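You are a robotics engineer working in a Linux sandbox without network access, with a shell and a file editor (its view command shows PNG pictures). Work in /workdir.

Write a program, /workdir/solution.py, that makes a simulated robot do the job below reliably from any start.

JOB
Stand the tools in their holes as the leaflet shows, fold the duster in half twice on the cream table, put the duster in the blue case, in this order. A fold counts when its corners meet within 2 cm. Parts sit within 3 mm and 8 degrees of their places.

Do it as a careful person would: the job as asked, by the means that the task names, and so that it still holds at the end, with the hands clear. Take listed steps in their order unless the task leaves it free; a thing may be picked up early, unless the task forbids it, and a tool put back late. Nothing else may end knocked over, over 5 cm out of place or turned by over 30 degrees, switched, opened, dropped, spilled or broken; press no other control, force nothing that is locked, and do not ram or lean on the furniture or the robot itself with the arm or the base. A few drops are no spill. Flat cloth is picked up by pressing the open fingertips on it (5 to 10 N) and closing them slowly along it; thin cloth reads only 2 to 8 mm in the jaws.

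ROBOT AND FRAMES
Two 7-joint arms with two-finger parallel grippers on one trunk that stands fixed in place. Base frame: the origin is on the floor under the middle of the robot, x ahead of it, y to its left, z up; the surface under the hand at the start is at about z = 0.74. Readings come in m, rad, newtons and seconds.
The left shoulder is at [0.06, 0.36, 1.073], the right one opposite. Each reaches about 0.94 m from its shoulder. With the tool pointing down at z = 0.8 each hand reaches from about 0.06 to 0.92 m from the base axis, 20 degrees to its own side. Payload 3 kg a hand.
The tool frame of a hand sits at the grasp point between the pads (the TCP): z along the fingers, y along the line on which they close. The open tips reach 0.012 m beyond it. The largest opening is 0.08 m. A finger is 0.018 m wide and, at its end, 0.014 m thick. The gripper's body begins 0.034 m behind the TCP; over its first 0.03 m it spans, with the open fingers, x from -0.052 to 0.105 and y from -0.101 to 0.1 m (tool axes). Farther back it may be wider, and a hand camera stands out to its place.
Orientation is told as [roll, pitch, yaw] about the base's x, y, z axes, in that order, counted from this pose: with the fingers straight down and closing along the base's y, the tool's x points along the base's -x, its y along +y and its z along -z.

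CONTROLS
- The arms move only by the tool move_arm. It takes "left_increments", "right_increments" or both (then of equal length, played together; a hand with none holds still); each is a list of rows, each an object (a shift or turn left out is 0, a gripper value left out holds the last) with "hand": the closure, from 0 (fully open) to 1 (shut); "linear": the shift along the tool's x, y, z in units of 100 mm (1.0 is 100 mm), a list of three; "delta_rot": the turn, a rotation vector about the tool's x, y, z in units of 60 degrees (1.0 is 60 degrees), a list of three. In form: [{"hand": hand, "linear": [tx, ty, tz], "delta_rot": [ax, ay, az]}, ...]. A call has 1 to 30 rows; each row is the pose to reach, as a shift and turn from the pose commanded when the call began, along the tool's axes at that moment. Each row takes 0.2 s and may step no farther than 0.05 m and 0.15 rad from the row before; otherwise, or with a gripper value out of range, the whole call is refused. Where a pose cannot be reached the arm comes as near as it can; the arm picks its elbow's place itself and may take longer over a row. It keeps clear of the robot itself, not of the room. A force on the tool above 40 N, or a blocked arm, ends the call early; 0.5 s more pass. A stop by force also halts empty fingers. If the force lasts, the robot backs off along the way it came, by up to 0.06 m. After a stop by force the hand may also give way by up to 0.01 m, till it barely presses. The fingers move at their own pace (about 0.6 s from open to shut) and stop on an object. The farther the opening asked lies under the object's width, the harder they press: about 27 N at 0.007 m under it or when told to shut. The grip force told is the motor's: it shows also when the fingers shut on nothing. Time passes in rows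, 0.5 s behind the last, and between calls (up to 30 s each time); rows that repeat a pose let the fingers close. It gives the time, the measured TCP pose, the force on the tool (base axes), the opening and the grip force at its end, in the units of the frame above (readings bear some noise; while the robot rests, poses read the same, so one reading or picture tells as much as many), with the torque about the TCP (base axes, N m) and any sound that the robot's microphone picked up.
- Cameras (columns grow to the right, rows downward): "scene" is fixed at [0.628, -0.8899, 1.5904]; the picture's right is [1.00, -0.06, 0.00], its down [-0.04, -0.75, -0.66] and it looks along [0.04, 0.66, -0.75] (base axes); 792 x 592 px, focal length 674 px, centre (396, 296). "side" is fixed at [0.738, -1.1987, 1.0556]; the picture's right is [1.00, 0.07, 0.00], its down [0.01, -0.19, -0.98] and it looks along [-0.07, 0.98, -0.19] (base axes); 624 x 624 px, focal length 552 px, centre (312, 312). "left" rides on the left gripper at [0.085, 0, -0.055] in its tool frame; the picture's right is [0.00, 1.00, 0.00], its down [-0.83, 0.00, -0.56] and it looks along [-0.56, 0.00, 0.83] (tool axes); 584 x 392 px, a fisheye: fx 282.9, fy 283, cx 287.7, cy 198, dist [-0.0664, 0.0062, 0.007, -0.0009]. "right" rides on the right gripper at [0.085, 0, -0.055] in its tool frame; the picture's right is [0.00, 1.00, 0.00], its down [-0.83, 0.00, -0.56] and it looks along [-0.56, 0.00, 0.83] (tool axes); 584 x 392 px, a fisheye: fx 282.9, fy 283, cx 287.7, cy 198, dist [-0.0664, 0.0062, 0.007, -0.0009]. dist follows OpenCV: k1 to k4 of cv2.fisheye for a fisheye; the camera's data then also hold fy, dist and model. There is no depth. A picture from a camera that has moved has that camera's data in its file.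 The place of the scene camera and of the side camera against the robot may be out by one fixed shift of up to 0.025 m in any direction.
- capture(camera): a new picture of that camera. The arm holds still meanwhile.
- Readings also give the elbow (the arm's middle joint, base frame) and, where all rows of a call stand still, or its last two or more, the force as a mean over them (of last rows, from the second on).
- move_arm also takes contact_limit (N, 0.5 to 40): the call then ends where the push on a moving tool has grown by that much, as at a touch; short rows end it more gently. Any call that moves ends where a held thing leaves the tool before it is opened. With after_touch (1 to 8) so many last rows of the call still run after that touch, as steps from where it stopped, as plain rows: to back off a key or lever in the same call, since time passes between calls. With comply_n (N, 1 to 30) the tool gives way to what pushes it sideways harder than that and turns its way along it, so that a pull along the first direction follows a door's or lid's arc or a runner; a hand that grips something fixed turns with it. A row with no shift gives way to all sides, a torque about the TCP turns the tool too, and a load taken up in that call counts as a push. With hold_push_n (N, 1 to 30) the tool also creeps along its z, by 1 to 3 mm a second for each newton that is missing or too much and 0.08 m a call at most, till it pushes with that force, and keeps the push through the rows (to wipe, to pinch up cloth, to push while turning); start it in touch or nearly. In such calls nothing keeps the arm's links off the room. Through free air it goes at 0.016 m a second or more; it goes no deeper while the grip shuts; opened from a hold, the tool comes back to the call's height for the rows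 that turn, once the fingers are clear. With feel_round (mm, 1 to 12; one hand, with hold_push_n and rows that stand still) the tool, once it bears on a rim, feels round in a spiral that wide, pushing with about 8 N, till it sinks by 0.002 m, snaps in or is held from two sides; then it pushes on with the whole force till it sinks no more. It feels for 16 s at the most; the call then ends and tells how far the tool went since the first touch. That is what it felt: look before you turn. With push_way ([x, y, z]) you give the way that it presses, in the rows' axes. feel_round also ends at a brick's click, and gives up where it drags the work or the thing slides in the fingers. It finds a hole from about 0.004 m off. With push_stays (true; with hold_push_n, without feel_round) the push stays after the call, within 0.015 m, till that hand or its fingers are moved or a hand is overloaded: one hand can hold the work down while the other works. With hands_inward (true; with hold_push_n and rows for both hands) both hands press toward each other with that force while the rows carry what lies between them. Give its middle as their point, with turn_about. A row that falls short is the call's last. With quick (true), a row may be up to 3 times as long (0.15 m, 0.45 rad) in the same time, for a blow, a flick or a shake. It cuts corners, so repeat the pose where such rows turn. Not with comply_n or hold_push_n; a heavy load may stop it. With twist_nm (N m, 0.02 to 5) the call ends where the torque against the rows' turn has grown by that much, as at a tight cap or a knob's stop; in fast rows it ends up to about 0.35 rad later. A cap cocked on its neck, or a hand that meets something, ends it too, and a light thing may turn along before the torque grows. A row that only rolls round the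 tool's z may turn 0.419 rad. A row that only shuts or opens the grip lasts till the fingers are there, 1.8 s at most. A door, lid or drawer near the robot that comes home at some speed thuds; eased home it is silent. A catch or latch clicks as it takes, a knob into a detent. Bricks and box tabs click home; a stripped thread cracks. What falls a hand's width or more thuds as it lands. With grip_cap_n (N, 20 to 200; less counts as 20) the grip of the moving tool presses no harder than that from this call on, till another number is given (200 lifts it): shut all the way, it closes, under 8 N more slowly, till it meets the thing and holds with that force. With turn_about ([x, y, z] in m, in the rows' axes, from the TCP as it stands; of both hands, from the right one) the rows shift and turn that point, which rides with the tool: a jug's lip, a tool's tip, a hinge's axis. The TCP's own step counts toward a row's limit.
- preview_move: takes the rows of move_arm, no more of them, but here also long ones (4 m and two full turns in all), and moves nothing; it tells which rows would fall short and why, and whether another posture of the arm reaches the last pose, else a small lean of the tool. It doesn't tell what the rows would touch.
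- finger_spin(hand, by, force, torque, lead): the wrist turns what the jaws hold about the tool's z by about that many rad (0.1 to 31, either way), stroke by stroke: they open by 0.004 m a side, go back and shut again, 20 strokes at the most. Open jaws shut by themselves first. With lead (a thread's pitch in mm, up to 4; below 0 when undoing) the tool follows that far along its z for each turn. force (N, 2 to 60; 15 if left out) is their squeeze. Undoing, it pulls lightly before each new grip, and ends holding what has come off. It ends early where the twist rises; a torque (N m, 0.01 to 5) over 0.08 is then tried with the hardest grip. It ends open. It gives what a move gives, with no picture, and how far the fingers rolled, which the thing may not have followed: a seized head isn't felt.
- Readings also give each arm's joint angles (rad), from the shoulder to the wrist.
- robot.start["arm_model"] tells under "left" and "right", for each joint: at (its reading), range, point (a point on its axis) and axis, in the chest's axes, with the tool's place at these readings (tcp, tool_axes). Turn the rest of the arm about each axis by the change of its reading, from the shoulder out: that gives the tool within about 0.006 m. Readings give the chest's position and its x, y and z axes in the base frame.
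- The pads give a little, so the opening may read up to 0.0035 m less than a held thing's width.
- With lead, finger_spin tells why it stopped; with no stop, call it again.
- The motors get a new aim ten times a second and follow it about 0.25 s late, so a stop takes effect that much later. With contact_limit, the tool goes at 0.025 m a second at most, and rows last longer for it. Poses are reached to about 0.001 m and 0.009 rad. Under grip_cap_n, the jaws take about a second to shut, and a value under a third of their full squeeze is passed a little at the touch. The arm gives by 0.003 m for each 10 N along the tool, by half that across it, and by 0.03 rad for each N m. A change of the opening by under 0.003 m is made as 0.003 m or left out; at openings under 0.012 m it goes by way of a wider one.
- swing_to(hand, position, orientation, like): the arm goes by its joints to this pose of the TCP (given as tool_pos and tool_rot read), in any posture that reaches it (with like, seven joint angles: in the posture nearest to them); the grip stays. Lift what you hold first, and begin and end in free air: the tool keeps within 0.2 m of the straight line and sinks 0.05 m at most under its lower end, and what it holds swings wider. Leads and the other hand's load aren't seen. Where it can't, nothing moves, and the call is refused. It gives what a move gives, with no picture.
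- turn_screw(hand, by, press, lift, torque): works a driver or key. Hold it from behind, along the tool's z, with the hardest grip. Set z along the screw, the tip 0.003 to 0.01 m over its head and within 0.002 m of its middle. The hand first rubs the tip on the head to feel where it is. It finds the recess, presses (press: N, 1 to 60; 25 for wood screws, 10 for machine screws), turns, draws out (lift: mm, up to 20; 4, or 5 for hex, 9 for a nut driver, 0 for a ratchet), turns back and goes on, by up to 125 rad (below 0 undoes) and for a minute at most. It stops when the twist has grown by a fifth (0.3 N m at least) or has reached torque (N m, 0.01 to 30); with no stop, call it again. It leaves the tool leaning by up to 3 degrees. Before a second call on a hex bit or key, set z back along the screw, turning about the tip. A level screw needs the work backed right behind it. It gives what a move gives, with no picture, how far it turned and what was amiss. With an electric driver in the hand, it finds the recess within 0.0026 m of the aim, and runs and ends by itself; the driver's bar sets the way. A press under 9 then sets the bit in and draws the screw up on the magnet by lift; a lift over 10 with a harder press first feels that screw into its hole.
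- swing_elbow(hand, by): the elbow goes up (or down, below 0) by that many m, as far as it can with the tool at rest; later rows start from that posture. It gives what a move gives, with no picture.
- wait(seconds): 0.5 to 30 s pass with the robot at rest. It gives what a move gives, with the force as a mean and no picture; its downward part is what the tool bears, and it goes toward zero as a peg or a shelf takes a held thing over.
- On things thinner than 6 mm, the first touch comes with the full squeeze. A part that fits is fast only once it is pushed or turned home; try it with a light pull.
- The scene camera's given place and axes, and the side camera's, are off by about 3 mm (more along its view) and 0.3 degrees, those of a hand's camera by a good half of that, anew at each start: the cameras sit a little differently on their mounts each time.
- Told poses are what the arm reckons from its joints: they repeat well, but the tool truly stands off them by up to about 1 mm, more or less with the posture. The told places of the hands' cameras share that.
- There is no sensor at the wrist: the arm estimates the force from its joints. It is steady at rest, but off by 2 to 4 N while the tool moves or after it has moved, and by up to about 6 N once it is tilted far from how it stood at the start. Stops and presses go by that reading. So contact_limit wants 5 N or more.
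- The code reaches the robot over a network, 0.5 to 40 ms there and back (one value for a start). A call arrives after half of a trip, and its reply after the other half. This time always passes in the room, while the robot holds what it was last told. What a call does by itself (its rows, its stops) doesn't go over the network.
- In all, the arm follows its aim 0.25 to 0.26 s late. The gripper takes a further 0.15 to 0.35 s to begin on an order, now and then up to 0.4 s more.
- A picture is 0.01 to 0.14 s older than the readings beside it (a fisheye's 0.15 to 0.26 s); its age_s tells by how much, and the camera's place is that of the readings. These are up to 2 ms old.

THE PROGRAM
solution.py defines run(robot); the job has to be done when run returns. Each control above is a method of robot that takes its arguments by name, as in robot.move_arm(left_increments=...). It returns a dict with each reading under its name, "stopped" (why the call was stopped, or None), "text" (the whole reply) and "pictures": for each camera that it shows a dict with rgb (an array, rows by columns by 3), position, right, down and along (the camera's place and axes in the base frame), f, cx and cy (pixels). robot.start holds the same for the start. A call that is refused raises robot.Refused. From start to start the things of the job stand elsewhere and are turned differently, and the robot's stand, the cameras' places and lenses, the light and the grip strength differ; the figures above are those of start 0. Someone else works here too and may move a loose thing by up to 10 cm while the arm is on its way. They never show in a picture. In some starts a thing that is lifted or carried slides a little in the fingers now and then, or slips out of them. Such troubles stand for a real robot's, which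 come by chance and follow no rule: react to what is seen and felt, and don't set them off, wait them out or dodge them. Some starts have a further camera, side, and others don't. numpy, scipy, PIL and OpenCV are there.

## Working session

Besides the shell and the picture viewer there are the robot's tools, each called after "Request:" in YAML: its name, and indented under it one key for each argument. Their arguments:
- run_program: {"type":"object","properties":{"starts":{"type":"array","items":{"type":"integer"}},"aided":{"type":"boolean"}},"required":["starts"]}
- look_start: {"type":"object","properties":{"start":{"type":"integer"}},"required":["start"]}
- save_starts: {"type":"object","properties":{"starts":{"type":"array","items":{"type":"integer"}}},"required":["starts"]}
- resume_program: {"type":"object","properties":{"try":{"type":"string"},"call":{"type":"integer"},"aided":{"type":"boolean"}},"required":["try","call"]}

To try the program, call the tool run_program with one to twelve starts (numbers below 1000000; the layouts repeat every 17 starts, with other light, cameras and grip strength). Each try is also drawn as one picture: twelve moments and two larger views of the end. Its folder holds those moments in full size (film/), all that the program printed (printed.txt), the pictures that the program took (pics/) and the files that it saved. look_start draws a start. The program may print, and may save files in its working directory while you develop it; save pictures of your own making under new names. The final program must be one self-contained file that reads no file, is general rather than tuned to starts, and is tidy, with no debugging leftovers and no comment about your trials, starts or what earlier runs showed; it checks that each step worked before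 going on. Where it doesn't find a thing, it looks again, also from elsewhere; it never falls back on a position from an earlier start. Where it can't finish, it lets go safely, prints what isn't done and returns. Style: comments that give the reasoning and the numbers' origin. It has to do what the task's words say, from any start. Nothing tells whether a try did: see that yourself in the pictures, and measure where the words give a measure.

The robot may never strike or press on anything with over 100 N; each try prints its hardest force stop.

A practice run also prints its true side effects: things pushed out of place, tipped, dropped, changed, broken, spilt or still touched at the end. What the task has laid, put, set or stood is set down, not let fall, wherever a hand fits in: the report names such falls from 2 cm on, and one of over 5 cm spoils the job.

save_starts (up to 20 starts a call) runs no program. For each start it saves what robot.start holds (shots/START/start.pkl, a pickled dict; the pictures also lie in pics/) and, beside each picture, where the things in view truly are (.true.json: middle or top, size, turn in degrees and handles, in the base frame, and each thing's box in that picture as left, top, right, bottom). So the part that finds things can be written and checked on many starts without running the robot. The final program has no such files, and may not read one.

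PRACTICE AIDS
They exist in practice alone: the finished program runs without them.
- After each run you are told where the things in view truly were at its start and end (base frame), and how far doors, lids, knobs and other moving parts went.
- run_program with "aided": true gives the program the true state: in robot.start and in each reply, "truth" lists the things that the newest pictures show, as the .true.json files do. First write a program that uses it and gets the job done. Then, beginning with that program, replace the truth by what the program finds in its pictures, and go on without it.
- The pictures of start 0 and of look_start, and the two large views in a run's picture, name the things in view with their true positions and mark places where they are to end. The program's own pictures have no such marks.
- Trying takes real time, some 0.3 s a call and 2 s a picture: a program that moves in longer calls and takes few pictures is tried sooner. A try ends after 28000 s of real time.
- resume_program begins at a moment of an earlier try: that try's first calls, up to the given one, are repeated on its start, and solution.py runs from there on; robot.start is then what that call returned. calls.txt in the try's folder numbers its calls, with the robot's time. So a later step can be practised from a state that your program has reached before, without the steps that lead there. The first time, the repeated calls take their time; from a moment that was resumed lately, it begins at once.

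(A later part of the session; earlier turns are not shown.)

```bash
cd /workdir; cat src/50_tools.py
```

```text
# ----------------------------------------------------------------------------
# Step 1: the tools
# ----------------------------------------------------------------------------

CARRY_Z = 0.85      # a carried tool's foot: over the tallest of the others even if it slides by 2 cm
HOVER_Z = 0.865     # the empty hand's TCP: the fingertips are 25 mm over the tallest tool


def tip_depth(lean):
    """How far the fingertips' lowest edge lies under the TCP; a finger is 0.018 m wide."""
    return TIP * np.cos(np.radians(lean)) + 0.009 * abs(np.sin(np.radians(lean)))


def hand_clearance(p, R, opening, standing):
    """The least gap between the hand at (p, R) and standing tools, given as (tool, foot).
    The fingers spread outwards towards the palm."""
    if not standing:
        return 1.0
    radius = np.concatenate([tool.r[::-6] for tool, _ in standing])
    x, y, z = ((np.vstack([foot + tool.z[::-6, None] * UP for tool, foot in standing]) - p) @ R).T
    rim = radius * abs(R[2, 0])     # by so much a leaning palm comes nearer to a top's edge
    outer = opening / 2 + 0.015 + 0.7 * np.clip(-z, 0, None)
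    return min(np.max([low - x - radius, x - high - radius, abs(y) - half - radius, z - front - rim], axis=0).min()
               for low, high, half, front in (*HAND_PARTS, (-0.011, 0.011, outer, TIP)))


class Hold:
    """How a tool sits in the hand when it hangs upright: the TCP's height over
    its foot, the hand's lean, and how far the TCP stands ahead of its axis."""

    def __init__(self, rise, lean, ahead=0.0):
        self.rise, self.lean, self.ahead = rise, lean, ahead

    def hand(self, foot, yaw):
        """The hand's pose that brings the tool's foot to that place."""
        return foot + self.rise * UP + self.ahead * heading(yaw), pose(yaw, self.lean)


def meets_palm(tool, rise, lean):
    """Whether the tool's top would, held so. The palm begins 0.034 m behind the TCP."""
    return (tool.height - rise) * np.cos(np.radians(lean)) + tool.r[-1] * abs(np.sin(np.radians(lean))) > 0.0315


class ToolStep:
    def __init__(self, bench):
        self.bench, self.arm = bench, bench.right
        self.waiting = {}       # {tool: place} of the tools that are not yet in their holes
        self.ruled_out = []     # (tool, place) where that tool turned out not to be
        self.touched = set()    # tools that may no longer stand
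        self.missed = []        # poses at which the hand did not get a fallen tool
        self.taken = None       # the hand's pose where it took the tool that it holds
        self.done = []

    def seat(self, tool):
        return self.bench.case.seat(tool)

    def others(self, tool):
        return [(t, self.seat(t)) for t in self.done] + [item for item in self.waiting.items() if item[0] is not tool]

    # -- finding a tool

    def overview(self, du, dv):
        """Views from three sides of the tools' part of the table, shifted by (du, dv)."""
        table = self.bench.table
        return [self.bench.look(table.point(u + du, v + dv, z), table.yaw + yaw, lean) for u, v, z, yaw, lean in
                ((-0.02, 0.31, 1.02, 0, -10), (0.14, 0.22, 1.05, 90, -15), (0.30, 0.29, 1.04, 180, -10))]

    def search(self, shift=0.0):
        """Finds the standing tools that are still to be moved; returns the views."""
        bench, table = self.bench, self.bench.table
        views = self.overview(shift, shift)
        bench.table = fit_table(views, table) or table
        bench.leaflet = find_leaflet(views, table) or bench.leaflet
        places = table.grid((0.003, 0.42), (0.003, WALL_V), 0.003).reshape(-1, 3)
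        for tool in self.done:
            places = places[np.linalg.norm((places - self.seat(tool))[:, :2], axis=1) > 0.025]
        self.waiting = find_tools(views, [t for t in TOOLS if t not in self.done], places, self.ruled_out)
        return views

    def hints(self, tool):
        """Places at which to look closely, the likeliest first."""
        table, last = self.bench.table, self.waiting.get(tool, np.zeros(3))
        if tool in self.waiting:
            yield last
        for shift in (0.0, 0.02):
            views, middle = self.search(shift), table.point(0.2, 0.3)
            if tool in self.waiting:
                yield self.waiting[tool]
            if shift:       # it may have rolled along the table
                views, middle = self.overview(0.3, -0.12), table.point(0.5, 0.2)
            mistaken = [place for t, place in self.ruled_out if t is tool and span(place, last) > 0.04]
            sureness, foot, axis = find_fallen(views, tool, middle, 0.3, mistaken)
            if sureness > 0.6:
                self.touched.add(tool)
                yield foot + tool.height / 2 * axis

    def close_views(self, tool, near):
        """Two views at a right angle from over that place, which shows between the fingers.
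        The second is taken with the hand turned as it is likely to grip."""
        bench, arm, p = self.bench, self.arm, at(near, HOVER_Z)

        def nearest(wanted, period):
            clear = [a for a in range(0, 360, 10) if arm.yaw_free(a, p) and bench.room(p, arm.leant(p, pose(a))) > 0.008]
            return min(clear or [arm.bearing(p)],
                       key=lambda a: abs(wrap(a - wanted, 0, period)) + 0.02 * abs(arm.wrist_turn(a, p) - 45))

        grip = self.plan_grip(tool, at(near, TABLE_Z))
        views, last_yaw = [], nearest(grip[1] if grip else arm.bearing(p), 360)
        for yaw in (nearest(last_yaw + 90, 180), last_yaw):
            bench.travel(arm, p, arm.leant(p, pose(yaw)), MAX_OPENING, over=HOVER_Z)
            views.append(bench.view(arm))
        return views

    def readings(self, tool, views, near):
        """The (foot, axis towards the top) at which close views may show the tool. One that would
        run through a tool in its hole is that tool, mistaken: two of them have red tops."""
        foot = pin_down(views, tool, near)
        alike = [likeness([view], tool, foot[None], UP, 0.002, 0.002)[0] for view in views]
        log('pin', tool.name, foot, np.round(alike, 2), TRUTH.get(tool.name, {}).get('centre'))  #DEV
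        found = [(foot, UP)] if np.mean(alike) > 0.6 and min(alike) > 0.3 else []
        if tool in self.touched:
            sureness, foot, axis = find_fallen(views, tool, near, 0.08)
            found += [(foot, axis)] if sureness > 0.92 and not (found and axis[2] > 0.9) else []
        return [(foot, axis) for foot, axis in found
                if all(span(foot + z * axis, self.seat(t)) > t.r.max() for t in self.done for z in tool.z[::8])]

    def locate(self, tool):
        """The tool's foot, its axis towards the top, and the close views that show it so."""
        for hint in self.hints(tool):
            near = hint
            for _ in range(2):
                views = self.close_views(tool, near)
                found = self.readings(tool, views, near)
                if not found:
                    break
                foot, axis = max(found, key=lambda f: fallen_fit(views, tool, f[0][None], f[1][None], 0.003)[1][0])
                seen_at, near = near, foot + tool.height / 2 * axis
                if span(near, seen_at) < 0.025:     # farther off, a finger may have hidden part of it
                    return foot, axis, views
            self.ruled_out.append((tool, hint))
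        raise Setback(f'the {tool.name} was not found')

    # -- planning the grip

    def best_yaw(self, tool, foot, hold, bonus=lambda yaw: 0):
        """The yaw that leaves the hand the most room with the tool's foot at that place, as
        (worth, yaw). 5 mm are room enough; beyond that an easy wrist counts for more."""
        bench, arm, others, best = self.bench, self.arm, self.others(tool), (-1.0, None)
        for yaw in range(0, 360, 10):
            p, R = hold.hand(foot, yaw)
            if arm.yaw_free(yaw, p) and arm.reaches(p, R) and arm.reaches(p + 0.05 * UP, R):
                worth = min(hand_clearance(p, R, tool.opening, others), 0.005,
                            bench.room(p, R) - 0.003, bench.room(at(p, CARRY_Z + 0.045), R) - 0.003)
                worth += bonus(yaw) - 3e-6 * abs(arm.wrist_turn(yaw, p) - 30)
                best = max(best, (worth, yaw), key=lambda b: b[0])
        return best

    def plan_release(self, tool, hold):
        """(worth, yaw, the foot's height) at the hole. The tool goes home, or as far as the fingertips
        allow; where the hand is cramped it is let go 10 mm deep and sinks the other 10 itself."""
        seat = self.seat(tool)

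        def hole_in_sight(yaw):
            """The camera, behind the hand, should not have a seated tool before the hole."""
            return -0.0015 * any(unit(seat - self.seat(t)) @ heading(yaw) > 0.75 for t in self.done)

        plans = []
        for foot_z, cost in ((HOLE_FLOOR_Z, 0.0), (RIM_Z - 0.010, 0.001)):
            z = max(foot_z, RIM_Z + tip_depth(hold.lean) + 0.001 - hold.rise)
            worth, yaw = self.best_yaw(tool, at(seat, z), hold, hole_in_sight)
            plans.append((worth - cost, yaw, z))
            if worth > 0.004:
                break
        return max(plans, key=lambda plan: plan[0])

    def plan_grip(self, tool, foot):
        """How to take a standing tool so that the hand clears its neighbours both there and at
        its hole: (hold, yaw), or None. The hand leans only about the line on which it closes,
        which leaves the tool upright. A deep grip is best: it outlasts a slide."""
        best = (-0.5, None)
        for lean, rise in itertools.product((0, 10, -10, 20, -20, 30, -30, -40), tool.grips):
            hold, cost = Hold(rise, lean), 0.25 * (rise - tool.grips[0]) + 3e-5 * abs(lean)
            if meets_palm(tool, rise, lean) or 0.022 - cost < best[0]:      # no grip is worth more than 0.022
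                continue
            pick, yaw = self.best_yaw(tool, foot, hold)
            place = self.plan_release(tool, hold)[0]
            worth = pick + place + 4 * min(pick, place, 0.003) - cost
            if worth > best[0]:
                best = worth, (hold, yaw)
                dev = rise, lean, yaw, pick, place  #DEV
        best[1] and log('grip', tool.name, '%.3f %d %d room %.4f %.4f' % dev)  #DEV
        return best[1]

    # -- taking a tool

    def grip(self, tool, low, high):
        """Shuts the hand and checks that what it holds is between so and so wide."""
        arm = self.arm
        self.touched.add(tool)
        if not arm.attempt(to(opening=0.0), to()):      # a stop by force also halts the fingers
            arm.attempt(to(arm.p + 0.001 * UP, opening=0.0), to(), to())
        log('grasp', arm.width, arm.p, arm.force)  #DEV
        if not low < arm.width < high:
            raise Setback(f'the {tool.name} is not between the pads')
        self.taken = arm.p, arm.R
        self.waiting.pop(tool, None)

    def lift(self, tool, z):
        arm = self.arm
        up = at(arm.p, z)
        arm.attempt(to(arm.p + 0.02 * UP, rows=3), to(arm.p + 0.05 * UP), to(up, arm.leant(up, arm.R)), step=0.03)
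        self.check_held(tool)

    def check_held(self, tool):
        if self.arm.width < 0.003:      # the thinnest part of any tool reads 0.006
            raise Setback(f'the {tool.name} has slipped out')

    def pick_standing(self, tool, foot):
        bench, arm = self.bench, self.arm
        self.waiting[tool], plan = foot, self.plan_grip(tool, foot)
        if plan is None:
            raise Setback(f'the {tool.name} is out of reach')
        hold, yaw = plan
        p, R = hold.hand(foot, yaw)
        bench.travel(arm, at(p, HOVER_Z + 0.01), arm.leant(at(p, HOVER_Z + 0.01), R), tool.opening, over=HOVER_Z)
        arm.go(to(at(p, foot[2] + tool.height + 0.022), R, rows=3))
        # A fingertip may come down on the block or the case; the grip is then that much higher.
        slow = at(p, max(p[2], RIM_Z + tip_depth(hold.lean) + 0.004))
        if not arm.attempt(to(slow, R, rows=8), to(p, R, rows=1 + int((slow[2] - p[2]) / 0.003)), contact_limit=6):
            log('touch', arm.p - p, arm.force)  #DEV
            if arm.p[2] - foot[2] > tool.grips[-1]:
                self.touched.add(tool)
                raise Setback(f'the hand met something over the {tool.name}')
            p = at(p, arm.p[2] + 0.002)
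        arm.attempt(to(p, R))
        hold.rise = arm.p[2] - foot[2]
        self.ruled_out.append((tool, foot))     # either it is taken now or it never stood here
        self.grip(tool, tool.width_at(hold.rise) - 0.004, tool.width_at(hold.rise) + 0.003)
        self.ruled_out.pop()
        self.lift(tool, CARRY_Z + hold.rise)
        return hold

    def ground(self, points, views=()):
        """The height of the case, the block or the table under the points; 0 beside the table.
        The block stands in the table's back half and is told by its colour."""
        case, (u, v) = self.bench.case, self.bench.table.uv(points).T
        xy = Table(case.centre, case.yaw).uv(points)
        beyond = (abs(xy) - CASE_HALF).max(-1)
        wood = np.max([0 * u] + [view.read(view.colour('block'), points * [1, 1, 0] + BLOCK_Z * UP) for view in views], axis=0)
        return np.select([(beyond < -0.007) & (xy[:, 1] < STRIP_FROM - 0.002), beyond < 0.002,
                          (wood > 0.7) & (u > 0.02) & (v > 0.25), np.minimum(u, v) > -0.003],
                         [FLOOR_Z, RIM_Z, BLOCK_Z, TABLE_Z], 0.0)

    def plan_fallen(self, tool, foot, axis, views):
        """How to take a tool that lies or leans: (TCP, yaw, lean, opening, hold). The hold is None unless
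        the hand can then bring it upright. At its hole the hand may lean from -40 to 25 degrees, so for
        a lying tool it has to start from 50, which leaves the camera room only before the table's edge."""
        bench, arm, best = self.bench, self.arm, (-0.02, None)
        tilt = np.degrees(np.arccos(axis[2]))
        well_known = tilt < 40 or foot[2] == TABLE_Z + tool.r[0]
        for skew, lean, rise in itertools.product((0, 180, 20, 200, -20, 160, 90, -90), (0, 10, -10, -20, -35, 25, 50),
                                                  (*tool.grips[:2], tool.height / 2, tool.height / 3)):
            endwise = abs(skew) == 90       # the way to get one that lies along a wall
            if endwise and (tool.height > 0.074 or rise != tool.height / 2 or abs(axis[2]) > 0.2):
                continue
            opening = min(tool.height + 0.014, MAX_OPENING) if endwise else tool.opening + 0.004 + 0.006 * (skew % 180 > 0)
            yaw, aim = azimuth(axis) + skew, foot + rise * axis
            R = pose(yaw, lean)
            # Nor may a wall of the case come between the fingers.
            tips, gap = (aim + np.array(list(itertools.product((-0.009, 0.009), ys, [TIP]))) @ R.T for ys in (
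                np.outer((-1, 1), opening / 2 + np.array([0, 0.007, 0.014])).ravel(), np.linspace(-0.5, 0.5, 12) * opening))
            p = aim + UP * (max(0, *(self.ground(tips, views) - tips[:, 2]), *(self.ground(gap) - gap[:, 2])) + 0.0005)
            if not (arm.yaw_free(yaw, p) and arm.reaches(p, R) and arm.reaches(p + 0.05 * UP, R)):
                continue
            hull, cover = p + HULL @ R.T, aim[2] - (p[2] - tip_depth(lean))     # the pads reach so far under its axis
            room = min(hand_clearance(p, R, opening, self.others(tool)), bench.room(p, R) - 0.003,
                       (hull[:, 2] - self.ground(hull, views)).min() - 0.003,
                       0.03 - max(-(np.array([foot, foot + tool.height * axis]) - p) @ R[:, 2]))
            upright = lean + tilt * (1 if skew == 0 else -1)
            direct = skew in (0, 180) and well_known and -42 < upright < 25 and rise in tool.grips and room > 0
            again = sum(span(p, q) < 0.008 and angle_between(R, S) < 15 for q, S in self.missed)
            # With its foot ahead of the hand (a skew near 180) the wrist can lay it down the right way.
            worth = (min(cover, 0.004) + 2 * min(room, 0.004) + 0.01 * direct - 0.015 * again - 0.003 * endwise
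                     - 0.001 * (skew % 90 > 0) - 0.0007 * (skew < 150) - 3e-5 * abs(lean) - 0.03 * abs(rise - tool.height / 2))
            if worth > best[0] and room > -0.003 and cover > 0.001:
                hang = pose(yaw, upright) @ R.T @ (p - foot)
                best = worth, (p, yaw, lean, opening, Hold(hang[2], upright, hang @ heading(yaw)) if direct else None)
                dev = skew, lean, rise, cover, room, direct  #DEV
        if best[1] is None:
            raise Setback(f'the hand cannot get at the fallen {tool.name}')
        log('fallen grip', tool.name, 'skew %d lean %d rise %.3f cover %.4f room %.4f %s' % dev)  #DEV
        return best[1]

    def free_edge(self):
        """The place along the table's front edge with the most bare table round it."""
        bench, table = self.bench, self.bench.table
        view = bench.look(table.point(0.45, 0.0, 1.1), table.yaw + 90)

        def worth(u):
            lane = table.grid((u - 0.04, u + 0.04), (0.004, 0.09), 0.004)
            to_case = (abs(Table(bench.case.centre, bench.case.yaw).uv(table.point(u, 0.03))) - CASE_HALF).max()
            return view.read(view.colour('table'), lane).mean() + 5 * min(to_case, 0.11) - 0.3 * abs(u - 0.45)

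        return max(np.arange(0.30, 0.63, 0.02), key=worth)

    def pick_fallen(self, tool, foot, axis, views):
        """Returns the hold; or None after it has only laid the tool at the table's front
        edge, pointing away from it, where a second grip can bring it upright."""
        bench, arm, table = self.bench, self.arm, self.bench.table
        middle = self.waiting[tool] = foot + tool.height / 2 * axis
        # Flat on the table, its shape tells its height and slope better than the pictures do.
        if abs(axis[2]) < 0.25 and middle[2] < TABLE_Z + tool.r.max() + 0.004 and self.ground(middle[None]) == TABLE_Z:
            axis = unit(unit(level(axis)) + tool.slope * UP)
            foot = at(middle - tool.height / 2 * axis, TABLE_Z + tool.r[0])
        p, yaw, lean, opening, hold = self.plan_fallen(tool, foot, axis, views)
        R, edge = pose(yaw, lean), None if hold else self.free_edge()
        self.missed.append((p, R))
        bench.travel(arm, at(p, HOVER_Z + 0.01), arm.leant(at(p, HOVER_Z + 0.01), R), opening, over=HOVER_Z + 0.01)
        arm.go(to(at(p, RIM_Z + 0.045), R, rows=3))
        if not arm.attempt(to(p, R, rows=14), contact_limit=6):
            log('touch', arm.p - p, arm.force)  #DEV
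            arm.attempt(to(arm.p + 0.001 * UP))
        if hold and arm.p[2] > p[2] + 0.003:
            raise Setback(f'the hand met something over the {tool.name}')
        skew = 90 * round(wrap(azimuth(axis) - yaw) / 90)      # the jaws set it square with the hand
        self.grip(tool, *((0.7 * tool.height, tool.height + 0.002) if skew % 180 else (0.005, 2 * tool.r.max() + 0.002)))
        self.lift(tool, CARRY_Z + (hold.rise if hold else 0.05))
        self.missed.pop()
        if not hold:        # it is laid down about level
            lean -= np.degrees(np.arcsin(axis[2]) - tool.slope) * np.cos(np.radians(skew))
            self.lay_down(tool, table.point(edge, 0.008 + tool.height - (p - foot) @ axis), skew, np.clip(lean, -20, 15))
        return hold

    def lay_down(self, tool, place, skew, lean):
        """Lays the held tool with its top towards the table's front edge; it points skew from the
        hand's yaw. If the wrist cannot turn that far, the next grip does the rest."""
        bench, arm, place = self.bench, self.arm, place + (tip_depth(lean) + 0.0005) * UP
        wanted = bench.table.yaw - 90 - skew
        yaw = min((a for a in wanted + np.arange(0, 360, 5) if arm.yaw_free(a, place)), key=lambda a: abs(wrap(a - wanted)))
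        R = arm.leant(place, pose(yaw, lean))
        log('lay', bench.table.uv(place), skew, '%.0f %.0f' % (wrap(yaw - wanted), lean))  #DEV
        bench.travel(arm, at(place, TABLE_Z + 0.065), R)
        self.check_held(tool)
        arm.attempt(to(place, R, rows=14), contact_limit=5)
        arm.attempt(to(opening=arm.width + 0.004, rows=6))      # between the fingers it comes to rest
        arm.wait(1)
        self.waiting[tool] = at(place, TABLE_Z)
        self.let_go(tool)

    # -- standing it in its hole

    def sight_hole(self, tool, hold, yaw):
        """Hovers over the tool's hole and measures it afresh: the case may have been moved.
        The farther the hand leans back, the farther ahead it has to be for the camera to see past it."""
        bench, arm = self.bench, self.arm
        hole = bench.case.holes()[tool.hole]
        for ahead in 0.001 * max(-hold.lean - 10, 0) + np.array([0, 0.03]):
            over, R = hold.hand(at(hole, CARRY_Z), yaw)
            if bench.room(over + ahead * heading(yaw), R) > 0.003:
                over = over + ahead * heading(yaw)
            bench.travel(arm, over, arm.leant(over, R), over=over[2])
            self.check_held(tool)
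            holes = find_holes(bench.view(arm), bench.case, [t.hole for t in TOOLS if t not in self.done])
            log('holes', {k: np.round((h - bench.case.holes()[k])[:2] * 1000, 1) for k, h in holes.items()})  #DEV
            T = TRUTH.get(tool.name); T and log('inhand', tool.name.split()[-1], np.round((arm.p - hold.rise * UP - hold.ahead * heading(yaw) + tool.height / 2 * UP - T['centre']) * 1000, 1), T['tilt'], arm.width)  #DEV
            if tool.hole in holes:
                bench.case.centre += level(holes[tool.hole] - hole)
                return holes[tool.hole]
        return None

    def insert(self, tool, hold, yaw, hole, lowest):
        """Lowers the held tool into the hole, its foot to the lowest height. True if it was felt to go in."""
        arm = self.arm

        def foot_at(z, rows=1):
            return to(*hold.hand(at(hole, z), yaw), rows=rows)

        arm.go(to(at(foot_at(0)[0], arm.p[2])), foot_at(RIM_Z + 0.035, 2))     # a tool that has slid hangs lower
        arm.attempt(foot_at(RIM_Z + 0.008, 6), foot_at(RIM_Z - 0.004, 5), foot_at(lowest, 5), contact_limit=5)
        stop = arm.p[2] - hold.rise
        log('down', 'foot %.4f' % stop, arm.force, arm.width, (arm.p - hole)[:2])  #DEV
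        if stop < RIM_Z - 0.007 or arm.width < 0.003:
            return arm.width > 0.003
        arm.attempt(to(rows=10), hold_push_n=6, feel_round=5 if hold.ahead else 3, push_way=(arm.R.T @ -UP).tolist())
        log('feel', 'foot %.4f' % (arm.p[2] - hold.rise), arm.force, arm.width, (arm.p - hole)[:2], arm.stopped)  #DEV
        return arm.p[2] - hold.rise < stop - 0.007

    def let_go(self, tool):
        arm, self.taken = self.arm, None
        arm.attempt(to(opening=min(max(tool.opening, arm.width + 0.006), MAX_OPENING)), to(), to())
        up = at(arm.p, max(HOVER_Z + 0.01, arm.p[2] + 0.05))
        arm.attempt(to(arm.p + 0.045 * UP, rows=3), to(up, arm.leant(up, arm.R)), to(opening=MAX_OPENING))

    def missing(self, tools):
        """Those of the tools that do not show in their holes, in slanting views from either side of the strip."""
        bench, arm = self.bench, self.arm
        if not bench.measure_case(bench.case):
            bench.find_case()
        over = at(bench.case.holes().mean(0), TRAVEL_Z)
        for yaw in sorted((bench.case.yaw + 90, bench.case.yaw - 90), key=lambda a: abs(arm.wrist_turn(a, over) - 45)):
            if tools and arm.yaw_free(yaw, over):
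                bench.travel(arm, over, arm.leant(over, pose(yaw)), MAX_OPENING)
                view = bench.view(arm)
                tools = [tool for tool in tools if not shows_seated(view, tool, bench.case)]
                log('not seated', [t.name for t in tools])  #DEV
        return tools

    # -- the step as a whole

    def move(self, tool):
        for _ in range(4):
            if tool in self.touched:
                self.arm.rise()
                self.arm.unwind()
            foot, axis, views = self.locate(tool)
            hold = self.pick_standing(tool, foot) if axis is UP else self.pick_fallen(tool, foot, axis, views)
            if hold:
                break
        else:
            raise Setback(f'the {tool.name} could not be brought upright')
        dev_hook(self, tool, hold)  #DEV
        for _ in range(3):
            room, yaw, lowest = self.plan_release(tool, hold)
            log('release', tool.name, '%.4f' % room, yaw)  #DEV
            if room < -0.006:       # the hand's measures hold about that much reserve
                raise Setback(f'the hand has no room at the hole for the {tool.name}')
            hole = self.sight_hole(tool, hold, yaw)
            if hole is not None:
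                break
            log('CASE LOST')  #DEV
            self.bench.find_case()
        else:
            raise Setback(f'the hole for the {tool.name} does not show')
        felt = self.insert(tool, hold, yaw, hole, lowest)
        self.let_go(tool)
        # A tool that has slid in the fingers stops early although it is home; a picture tells.
        if not felt and self.missing([tool]):
            self.waiting[tool] = hole
            raise Setback(f'the {tool.name} did not go into its hole')
        self.done.append(tool)

    def put_back(self, tool):
        """After a setback a tool that is still held goes back to where it was taken.
        One that has slipped out lies near the hand, which stops when that happens."""
        arm = self.arm
        if self.taken:
            p, R = self.taken
            if arm.width > 0.003:
                try:
                    self.bench.travel(arm, p + 0.05 * UP, R, over=CARRY_Z + 0.06)
                    arm.attempt(to(p, R, rows=14), contact_limit=5)
                except Setback:
                    arm.attempt(to(at(arm.p, p[2]), rows=30), contact_limit=5)
            self.waiting[tool] = at(arm.p, TABLE_Z)
        self.let_go(tool)

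    def run(self):
        """A tool that gives trouble waits until the others have had their turn."""
        self.search()
        for _ in range(3):
            for tool, _ in itertools.product(TOOLS, range(3)):
                try:
                    if tool not in self.done:
                        self.move(tool)
                except Setback as setback:
                    log('SETBACK %.0f' % self.arm.time, setback)  #DEV
                    self.put_back(tool)
            missing = self.missing(TOOLS)
            log('FINAL', [t.name for t in missing])  #DEV
            if not missing:
                return
            self.waiting.update({tool: self.seat(tool) for tool in missing if tool in self.done})
            self.done = [tool for tool in TOOLS if tool not in missing]
        raise Setback('not in their holes: ' + ', '.join(tool.name for tool in missing))


def dev_hook(step, tool, hold): pass  #DEV
```

```bash
cd /workdir; cat src/10_motion.py src/20_view.py src/25_table.py
```

```text
import pickle  #DEV
import itertools

import cv2
import numpy as np
from scipy import ndimage, optimize
from scipy.spatial.transform import Rotation

_log = open('log.txt', 'w')  #DEV
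np.set_printoptions(precision=4, suppress=True, linewidth=200)  #DEV
def log(*a): _log.write(' '.join(str(x) for x in a) + '\n'); _log.flush()  #DEV

# ----------------------------------------------------------------------------
# Geometry. Lengths are in m, angles in degrees, points in the base frame.
# ----------------------------------------------------------------------------

UP = np.array([0.0, 0.0, 1.0])
TABLE_Z = 0.74                                  # from the task
TOOL_DOWN = np.diag([-1.0, 1.0, -1.0])          # the tool's axes at [0, 0, 0]
SHOULDER = {'left': np.array([0.06, 0.36, 1.073]),
            'right': np.array([0.06, -0.36, 1.073])}
HAND_CAMERA = np.array([0.085, 0.0, -0.055])    # in the tool frame
MAX_OPENING = 0.08
TIP = 0.012                                     # fingertips beyond the TCP


class Setback(Exception):
    """A step did not work; the caller looks again and repeats it."""


def unit(v):
    v = np.asarray(v, float)
    return v / max(np.linalg.norm(v), 1e-12)


def at(p, z):
    """The point over or under p at height z."""
    return np.array([p[0], p[1], z])


def level(v):
    return at(v, 0.0)


def span(a, b):
    """Distance seen from above."""
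    return float(np.hypot(a[0] - b[0], a[1] - b[1]))


def heading(angle):
    return np.array([np.cos(np.radians(angle)), np.sin(np.radians(angle)), 0.0])


def azimuth(v):
    return float(np.degrees(np.arctan2(v[1], v[0])))


def wrap(angle, about=0.0, period=360.0):
    return (angle - about + period / 2) % period - period / 2 + about


def turn(axis, angle):
    return Rotation.from_rotvec(np.asarray(axis, float) * np.radians(angle)).as_matrix()


def angle_between(A, B):
    return float(np.degrees(Rotation.from_matrix(A.T @ B).magnitude()))


def pose(yaw, lean=0.0, roll=0.0):
    """Fingers down with the camera looking towards yaw; then leant so that they point
    that way (about the line on which they close), and rolled so that they point to the left."""
    return turn(heading(yaw), roll) @ turn(heading(yaw - 90), lean) @ turn(UP, yaw) @ TOOL_DOWN


def split(R):
    """The inverse of pose: the lean as a rotation vector in degrees, and the yaw."""
    axis = np.cross(-UP, R[:, 2])
    lean = np.degrees(np.arctan2(np.linalg.norm(axis), -R[2, 2]))
    upright = turn(unit(axis), -lean) @ R
    return unit(axis) * lean, azimuth(-upright[:, 0])


# ----------------------------------------------------------------------------
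# Moving the arms
# ----------------------------------------------------------------------------

class Arm:
    """One arm. Moves are planned from the measured pose, so that what a stop or
    a push has left between the commanded and the true pose does not add up."""

    def __init__(self, robot, side):
        self.robot, self.side, self.shoulder = robot, side, SHOULDER[side]
        self.mirror = 1 if side == 'right' else -1      # the left arm is the right one's mirror image
        self.other = None

    def read(self, reply):
        side = self.side
        self.p = np.array(reply[side + '_tool_pos'])
        self.R = Rotation.from_euler('xyz', reply[side + '_tool_rot']).as_matrix() @ TOOL_DOWN
        self.width = reply[side + '_width']
        self.force = np.array(reply[side + '_ft_force'])
        self.joints = np.array(reply[side + '_joint angles'])
        self.stopped = reply['stopped']
        self.text = reply['text']
        self.time = reply['time']  #DEV
        self.elbow = np.array(reply[side + '_elbow'])  #DEV

    def note(self, reply):
        self.read(reply)
        self.other.read(reply)

    def bearing(self, p):
        return azimuth(np.asarray(p) - self.shoulder)

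    def wrist_turn(self, yaw, p):
        """The yaw against the arm's own direction. By arm_model the last joint
        allows -119 to 209 degrees of it; the angle is wrapped in the gap."""
        return wrap(self.mirror * (yaw - self.bearing(p)), 45.0)

    def yaw_free(self, yaw, p):
        return -100.0 <= self.wrist_turn(yaw, p) <= 190.0

    def stretch(self, p, R):
        """The wrist's distance from the shoulder. By arm_model the wrist lies 0.207 m
        behind the TCP and 0.088 m beside it, and the elbow allows 0.212 to 0.719 m."""
        d = np.asarray(p) - 0.207 * R[:, 2] - self.shoulder
        along = d @ R[:, 2]
        return np.hypot(along, np.linalg.norm(d - along * R[:, 2]) - 0.088)

    def reaches(self, p, R):
        return 0.23 < self.stretch(p, R) < 0.704      # with some reserve at both ends

    def leant(self, p, R):
        """R, leant away from the shoulder or towards it as little as it takes to reach p."""
        axis = np.cross(heading(self.bearing(p)), UP) * (1 if self.stretch(p, R) > 0.5 else -1)
        for lean in range(61):
            if self.reaches(p, turn(axis, lean) @ R):
                break
        return turn(axis, lean) @ R

    def leg(self, start, goal, step, count=1):
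        """Rows (place, axes, opening) from one pose to the next. Lean and yaw are
        blended apart, so the wrist never turns through the gap in its range."""
        (p0, R0), (p1, R1, opening) = start[:2], goal
        p1 = p0 if p1 is None else np.asarray(p1, float)
        R1 = R0 if R1 is None else R1
        (lean0, yaw0), (lean1, yaw1) = split(R0), split(R1)
        spin = wrap(yaw1 - yaw0)
        if abs(spin) > 20:
            spin = (self.mirror * (self.wrist_turn(yaw1, p1) - self.wrist_turn(yaw0, p0))
                    + wrap(self.bearing(p1) - self.bearing(p0)))
        # A row may turn by 8.6 degrees and shift by 0.05 m at most.
        count = max(count, int(np.ceil(np.linalg.norm(p1 - p0) / step)),
                    int(np.ceil((abs(spin) + np.linalg.norm(lean1 - lean0)) / 8.0)))
        rows = []
        for s in np.arange(1, count + 1) / count:
            lean = Rotation.from_rotvec(lean0 + s * (lean1 - lean0), degrees=True).as_matrix()
            rows.append((p0 + s * (p1 - p0), lean @ pose(yaw0 + s * spin), opening))
        return rows

    def plan(self, goals, step):
        rows = [(self.p, self.R)]
        for goal in goals:
            rows += self.leg(rows[-1], goal[:3], step, goal[3])
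        return rows[1:]

    def increments(self, rows, start):
        p0, R0 = start[:2]
        out = []
        for p, R, opening in rows:
            row = {'linear': (R0.T @ (p - p0) / 0.1).tolist(),
                   'delta_rot': (Rotation.from_matrix(R0.T @ R).as_rotvec(degrees=True) / 60).tolist()}
            if opening is not None:
                row['hand'] = float(np.clip(1 - opening / MAX_OPENING, 0, 1))
            out.append(row)
        return out

    def go(self, *goals, step=0.045, **options):
        """Through the goals in turn (see to); a Setback unless the last is reached."""
        if not play({self: self.plan(goals, step)}, **options):
            raise Setback(f'the {self.side} arm did not get where it should')

    def attempt(self, *goals, step=0.045, **options):
        """The same for moves that may end at a touch: True if they ran through."""
        return play({self: self.plan(goals, step)}, **options)

    def swing(self, p, R):
        """By the joints, into the plain posture with the elbow up."""
        like = [np.radians(self.mirror * self.bearing(p)), 0.3, 0, 2.2, 0, 0.7,
                -np.radians(self.wrist_turn(split(R)[1], p))]
        angles = Rotation.from_matrix(R @ TOOL_DOWN).as_euler('xyz')
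        try:
            self.note(self.robot.swing_to(hand=self.side, position=[float(x) for x in p],
                                          orientation=[float(x) for x in angles],
                                          like=[float(x) for x in like]))
        except self.robot.Refused as refusal:
            raise Setback(f'the {self.side} arm cannot swing: {refusal}')
        log(f'[{self.time:.0f}] swing', self.side, self.p, self.joints, self.stopped)  #DEV

    def rise(self, z=0.95):
        """Straight up, as far as the arm gets in a few tries."""
        for _ in range(4):
            if self.p[2] > z - 0.02 or self.attempt(to(at(self.p, z)), step=0.025):
                break

    def unwind(self):
        """The arm picks its posture row by row, and over many moves it may wind itself up."""
        if abs(self.joints[2]) > 0.7 or abs(self.joints[4]) > 0.7:
            self.swing(self.p, self.R)

    def raise_elbow(self):
        """The arm picks its elbow's place itself and lets it sag to the side over time."""
        try:
            self.note(self.robot.swing_elbow(hand=self.side, by=0.3))
        except self.robot.Refused:
            pass    # it is as high as it gets

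    def wait(self, seconds):
        self.note(self.robot.wait(seconds=seconds))

    def picture(self):
        """A hand camera's picture is up to 0.26 s old, so the arm settles first."""
        self.wait(0.5)
        reply = self.robot.capture(camera=self.side)
        dev_note(self, reply)  #DEV
        return reply['pictures'][self.side]


def to(p=None, R=None, opening=None, rows=1):
    """A goal: place, axes and opening (None keeps each), in at least so many rows."""
    return p, R, opening, rows


def play(plans, **options):
    """Sends rows of one or both arms, 30 to a call. True if all were reached."""
    arms = list(plans)
    count = len(plans[arms[0]])
    starts = {arm: (arm.p, arm.R) for arm in arms}
    for first in range(0, count, 30):
        parts = {arm: plans[arm][first:first + 30] for arm in arms}
        rows = {arm.side + '_increments': arm.increments(parts[arm], starts[arm]) for arm in arms}
        try:
            arms[0].note(arms[0].robot.move_arm(**rows, **options))
        except arms[0].robot.Refused as refusal:
            raise Setback(f'a move was refused: {refusal}')
        starts = {arm: parts[arm][-1] for arm in arms}
        for arm in arms:
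            off = np.linalg.norm(arm.p - starts[arm][0])
            short = off > 0.012 or angle_between(arm.R, starts[arm][1]) > 6
            if (short and not options) or (arm.stopped and 'contact_limit' not in options): log(f'[{arm.time:.0f}] !', arm.side, 'p', arm.p, 'off', arm.p - starts[arm][0], 'ang %.1f' % angle_between(arm.R, starts[arm][1]), 'q', arm.joints, 'F', arm.force, ' '.join(l for l in arm.text.split('\n') if 'short' in l)[:200] if not arm.stopped else arm.stopped[:160])  #DEV
            if arm.stopped or (short and 'hold_push_n' not in options):
                return False
    return True


def together(goals, step=0.045, **options):
    """Both arms through their goals, leg by leg in step. True if all were reached."""
    plans = {arm: [(arm.p, arm.R)] for arm in goals}
    for legs in zip(*goals.values()):
        legs = dict(zip(goals, legs))
        count = max(len(arm.leg(plans[arm][-1], g[:3], step, g[3])) for arm, g in legs.items())
        for arm, g in legs.items():
            plans[arm] += arm.leg(plans[arm][-1], g[:3], step, count)
    return play({arm: rows[1:] for arm, rows in plans.items()}, **options)


TRUTH = {}  #DEV
def dev_note(arm, reply):  #DEV
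    T = {t['name']: t for t in reply.get('truth', [])}; TRUTH.update(T)  #DEV
    dev_note.n = getattr(dev_note, 'n', 0) + 1  #DEV
    pickle.dump((reply['pictures'][arm.side], T, arm.p, arm.R), open('p%03d.pkl' % dev_note.n, 'wb'))  #DEV
dev_note.n = 0  #DEV


# ----------------------------------------------------------------------------
# Pictures
# ----------------------------------------------------------------------------

# Colours as measured in hand-camera pictures: ln(red/green) and ln(blue/green)
# against the table's, which cancels cast and shading, and ln(brightness) against
# the table's. Each is (lowest, highest, softness of these bounds).
ANY = (-9, 9, 1)
COLOURS = {
    'table': ((-0.03, 0.04, 0.02), (-0.07, 0.06, 0.03), (-0.7, 9, 0.1)),
    'paper': ((-0.03, 0.0, 0.015), (0.065, 0.11, 0.015), (-0.35, 9, 0.1)),
    'yellow': ((0.06, 0.32, 0.04), (-3, -0.56, 0.07), ANY),
    'brass': ((0.07, 0.27, 0.04), (-0.85, -0.44, 0.06), (-1.1, 9, 0.2)),
    'wood': ((0.19, 0.32, 0.03), (-0.6, -0.33, 0.05), ANY),
    'block': ((0.11, 0.2, 0.02), (-0.36, -0.2, 0.04), (-0.9, 9, 0.2)),
    'steel': ((-0.03, 0.16, 0.04), (-0.3, 0.03, 0.06), (-1.0, 9, 0.2)),
    'dark': ((-0.06, 0.08, 0.04), (-0.08, 0.16, 0.06), (-2.2, -1.1, 0.15)),
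    'red': ((0.7, 9, 0.15), (-0.6, 0.5, 0.1), ANY),
    'green': ((-9, -0.55, 0.12), (-1.2, -0.25, 0.1), ANY),
    'blue': ((-1.2, -0.2, 0.04), (0.33, 9, 0.05), ANY),
    'foam': ((-0.13, 0.02, 0.03), (0.08, 0.26, 0.04), (-9, -0.6, 0.12)),
}


class View:
    """A picture of a hand's camera (a fisheye), with the camera's place."""

    def __init__(self, picture, opening=MAX_OPENING, mount=np.zeros(6), tint=None):
        self.picture = picture
        self.rgb = picture['rgb'].astype(np.float32)
        self.correct(mount)
        self.clear = self._clear_of_hand(opening)
        smooth = cv2.GaussianBlur(self.rgb, (0, 0), 0.7) + 4    # the 4 tames grain in the dark
        self.ln = np.log(smooth)
        ratio, brightness = self.ln[..., [0, 2]] - self.ln[..., [1]], smooth.mean(-1)
        clear = self.clear > 0
        if tint is None:    # in a view from high up most of what is bright is the table
            tint = np.median(ratio[clear & (brightness > 0.7 * np.percentile(brightness[clear], 95))], 0)
        self.tint, ratio = tint, ratio - tint
        # The exposure changes from picture to picture; the table is the yardstick.
        table = clear & (abs(ratio[..., 0]) < 0.04) & (abs(ratio[..., 1]) < 0.08)
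        white = np.percentile(brightness[table], 80) if table.sum() > 1500 else 0
        white = max(white, np.percentile(brightness[clear], 80))
        self.features = ratio[..., 0], ratio[..., 1], np.log(brightness / white)
        self._maps = {}

    def _clear_of_hand(self, opening):
        """1 where neither the fingers, the palm nor the lens's black rim show."""
        rows, columns = self.rgb.shape[:2]
        ray = self.ray(np.dstack(np.meshgrid(np.arange(columns), np.arange(rows)))) @ self.axes
        tilt = np.radians(34)   # the camera looks this far from the tool's z towards the fingers
        inward = ray[..., 1] * np.cos(tilt) + ray[..., 2] * np.sin(tilt)
        ahead = ray[..., 2] * np.cos(tilt) - ray[..., 1] * np.sin(tilt)
        hidden = ray[..., 2] < np.cos(np.radians(60))
        for face in (0.011, 0.0, -0.011):
            length = (HAND_CAMERA[0] - face) / np.maximum(inward, 1e-6)
            out, z = abs(length * ray[..., 0]) - opening / 2, HAND_CAMERA[2] + length * ahead
            hidden |= (z < TIP + 0.003) & (out > -0.004) & (out < 0.02 + 0.7 * (TIP - z))
        return (~hidden & (z > -0.023)).astype(np.float32)

    def colour(self, name):
        """Per pixel, from 0 to 1, how well it fits one of COLOURS."""
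        if name not in self._maps:
            beyond = sum((np.maximum(np.maximum(low - f, f - high), 0) / soft) ** 2
                         for f, (low, high, soft) in zip(self.features, COLOURS[name]))
            self._maps[name] = (np.exp(-beyond / 2) * self.clear).astype(np.float32)
        return self._maps[name]

    def correct(self, mount):
        """Applies the mount's error: a shift (m) and a turn (rad) in the camera's axes."""
        axes = np.array([self.picture[k] for k in ('right', 'down', 'along')], float).T
        self.position = np.asarray(self.picture['position'], float) + axes @ mount[:3]
        self.axes = axes @ Rotation.from_rotvec(mount[3:]).as_matrix()

    def _bend(self, angle):
        k, a2 = self.picture['dist'], angle * angle
        return angle * (1 + a2 * (k[0] + a2 * (k[1] + a2 * (k[2] + a2 * k[3]))))

    def pixel(self, points):
        c = self.picture
        d = (np.asarray(points, float) - self.position) @ self.axes
        r = np.hypot(d[..., 0], d[..., 1]) + 1e-12
        scale = self._bend(np.minimum(np.arctan2(r, d[..., 2]), 1.4)) / r
        return np.stack([c['cx'] + c['f'] * scale * d[..., 0],
                         c['cy'] + c['fy'] * scale * d[..., 1]], -1)

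    def ray(self, pixels):
        c = self.picture
        xy = (np.asarray(pixels, float) - [c['cx'], c['cy']]) / [c['f'], c['fy']]
        r = np.linalg.norm(xy, axis=-1, keepdims=True) + 1e-12
        table = np.linspace(0, 1.4, 200)
        angle = np.interp(r, self._bend(table), table)
        return np.concatenate([xy / r * np.sin(angle), np.cos(angle)], -1) @ self.axes.T

    def on_plane(self, pixels, z):
        ray = self.ray(pixels)
        return self.position + ray * ((z - self.position[2]) / ray[..., 2])[..., None]

    def sample(self, image, pixels):
        """Bilinear values of an image of the picture's size, 0 outside it."""
        flat = np.asarray(pixels, np.float32).reshape(-1, 2)
        rows = np.resize(flat, (-(-len(flat) // 1024), 1024, 2))    # remap limits a side's length
        values = cv2.remap(image, rows, None, cv2.INTER_LINEAR)
        return values.reshape(-1, *image.shape[2:])[:len(flat)].reshape(
            np.shape(pixels)[:-1] + image.shape[2:])

    def read(self, image, points):
        return self.sample(image, self.pixel(points))


# ----------------------------------------------------------------------------
# The table
# ----------------------------------------------------------------------------

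class Table:
    """A frame at the table's corner nearest the robot, where both arms reach:
    u runs along the front edge (on the right arm's side), v along the near end."""

    def __init__(self, corner, yaw):
        self.corner, self.yaw = level(corner), yaw
        self.U, self.V = heading(yaw), heading(yaw + 90)

    def point(self, u, v, z=TABLE_Z):
        u, v = np.asarray(u, float)[..., None], np.asarray(v, float)[..., None]
        return self.corner + u * self.U + v * self.V + z * UP

    def uv(self, p):
        return (np.asarray(p, float)[..., :2] - self.corner[:2]) @ np.array([self.U[:2], self.V[:2]]).T

    def grid(self, u_range, v_range, step, z=TABLE_Z):
        return self.point(*np.meshgrid(np.arange(*u_range, step), np.arange(*v_range, step), indexing='ij'), z)


def largest_patch(mask):
    labels, count = ndimage.label(mask)
    return labels == 1 + np.argmax(np.bincount(labels.ravel())[1:]) if count else np.zeros_like(mask, bool)


def find_table(view):
    """The two edges that meet nearest the robot, roughly; None if they do not show."""
    places = Table([0, 0], 0).grid((0, 1.2), (-0.9, 0.6), 0.005)
    # The floor has much the same hue, but at most 0.7 of the brightness.
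    top = (view.read(view.colour('table'), places) > 0.8) & (view.read(view.features[2], places) > -0.3)
    top = ndimage.binary_opening(top)
    if top.sum() < 3000:
        return None
    bins, best = np.arange(-1.5, 1.5, 0.004), (0.0, None)
    for yaw in np.arange(-89.0, 0.0):
        # With the true yaw, the count of the top's points jumps at each of the edges.
        counts = [np.histogram(c, bins)[0].astype(float) for c in Table([0, 0], yaw).uv(places[top]).T]
        rises = [ndimage.gaussian_filter1d(c, 1.5, order=1) * (np.cumsum(c) < 0.08 * c.sum()) for c in counts]
        score = rises[0].max() * rises[1].max()
        if score > best[0]:
            best = score, Table(Table([0, 0], yaw).point(*(bins[r.argmax()] + 0.002 for r in rises)), yaw)
    return best[1]


def fit_table(views, table):
    """The same edges to a millimetre, where the top's colour ends; None if they do not show."""
    across, along = np.arange(-0.02, 0.02, 0.0005), np.arange(0.03, 0.5, 0.005)
    edges = [], []
    for view in views:
        shade = view.features[2] + 3 * np.minimum(view.features[0], 0)  # the floor is darker and greener
        for k, edge in enumerate(edges):
            places = table.point(*np.meshgrid(across, along)[::1 - 2 * k])
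            rise = ndimage.gaussian_filter1d(view.read(shade, places), 2, axis=1, order=1)
            peak = rise.argmax(1)
            inner = places[np.arange(len(peak)), np.minimum(peak + 10, len(across) - 1)]
            good = (view.read(view.colour('table'), inner) > 0.5) & (view.read(view.clear, places).min(1) > 0.9)
            edge.extend(places[np.arange(len(peak)), peak][good & (rise.max(1) > 0.015)])
    if min(len(edge) for edge in edges) < 12:
        return None

    def misfit(x):
        return np.concatenate([Table(x, x[2]).uv(edge)[:, k] for k, edge in enumerate(edges)]) * 1000

    x = optimize.least_squares(misfit, [*table.corner[:2], table.yaw], loss='cauchy', x_scale=[0.001, 0.001, 0.3]).x
    return Table(x, x[2]) if np.median(abs(misfit(x))) < 2 else None


class Leaflet:
    """A board 0.42 m wide that slants back by 27 degrees to a height of 0.265 m.
    x runs along its foot from the end near the robot, y back from that foot."""
    SLANT = np.radians(27)

    def __init__(self, corner, yaw):
        self.frame = Table(corner, yaw)

    def distance(self, points):
        x, y = np.moveaxis(self.frame.uv(points), -1, 0)
        z = points[..., 2] - TABLE_Z
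        return np.max([-x, x - 0.42, z * np.sin(self.SLANT) - y * np.cos(self.SLANT), z - 0.265], axis=0)


def find_leaflet(views, table):
    """By its white margin along the foot and up the near end; None if it does not show."""
    along, up = np.arange(0.02, 0.3, 0.03), np.arange(0.02, 0.2, 0.02)
    corners = table.grid((0.1, 0.5), (0.25, 0.55), 0.004, 0.0).reshape(-1, 1, 3)
    best = (0.6, None)
    for yaw in table.yaw + np.arange(-16, 17, 2):
        frame, score = Table([0, 0], yaw), 0
        for inward in (0.005, -0.005):
            x, height = np.r_[along, inward + 0 * up], np.r_[inward + 0 * along, up]
            points = corners + frame.point(x, height * np.tan(Leaflet.SLANT)) + height[:, None] * UP
            pixels = [view.pixel(points) for view in views]
            paper = sum(view.sample(view.colour('paper'), px) for view, px in zip(views, pixels))
            seen = sum(view.sample(view.clear, px) for view, px in zip(views, pixels))
            score = score + np.sign(inward) * (paper / np.maximum(seen, 1)).mean(1)
        if score.max() > best[0]:
            best = score.max(), Leaflet(corners[score.argmax(), 0], yaw)
    log('leaflet', best[0], best[1] and (table.uv(best[1].frame.corner), best[1].frame.yaw))  #DEV
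    return best[1]
```

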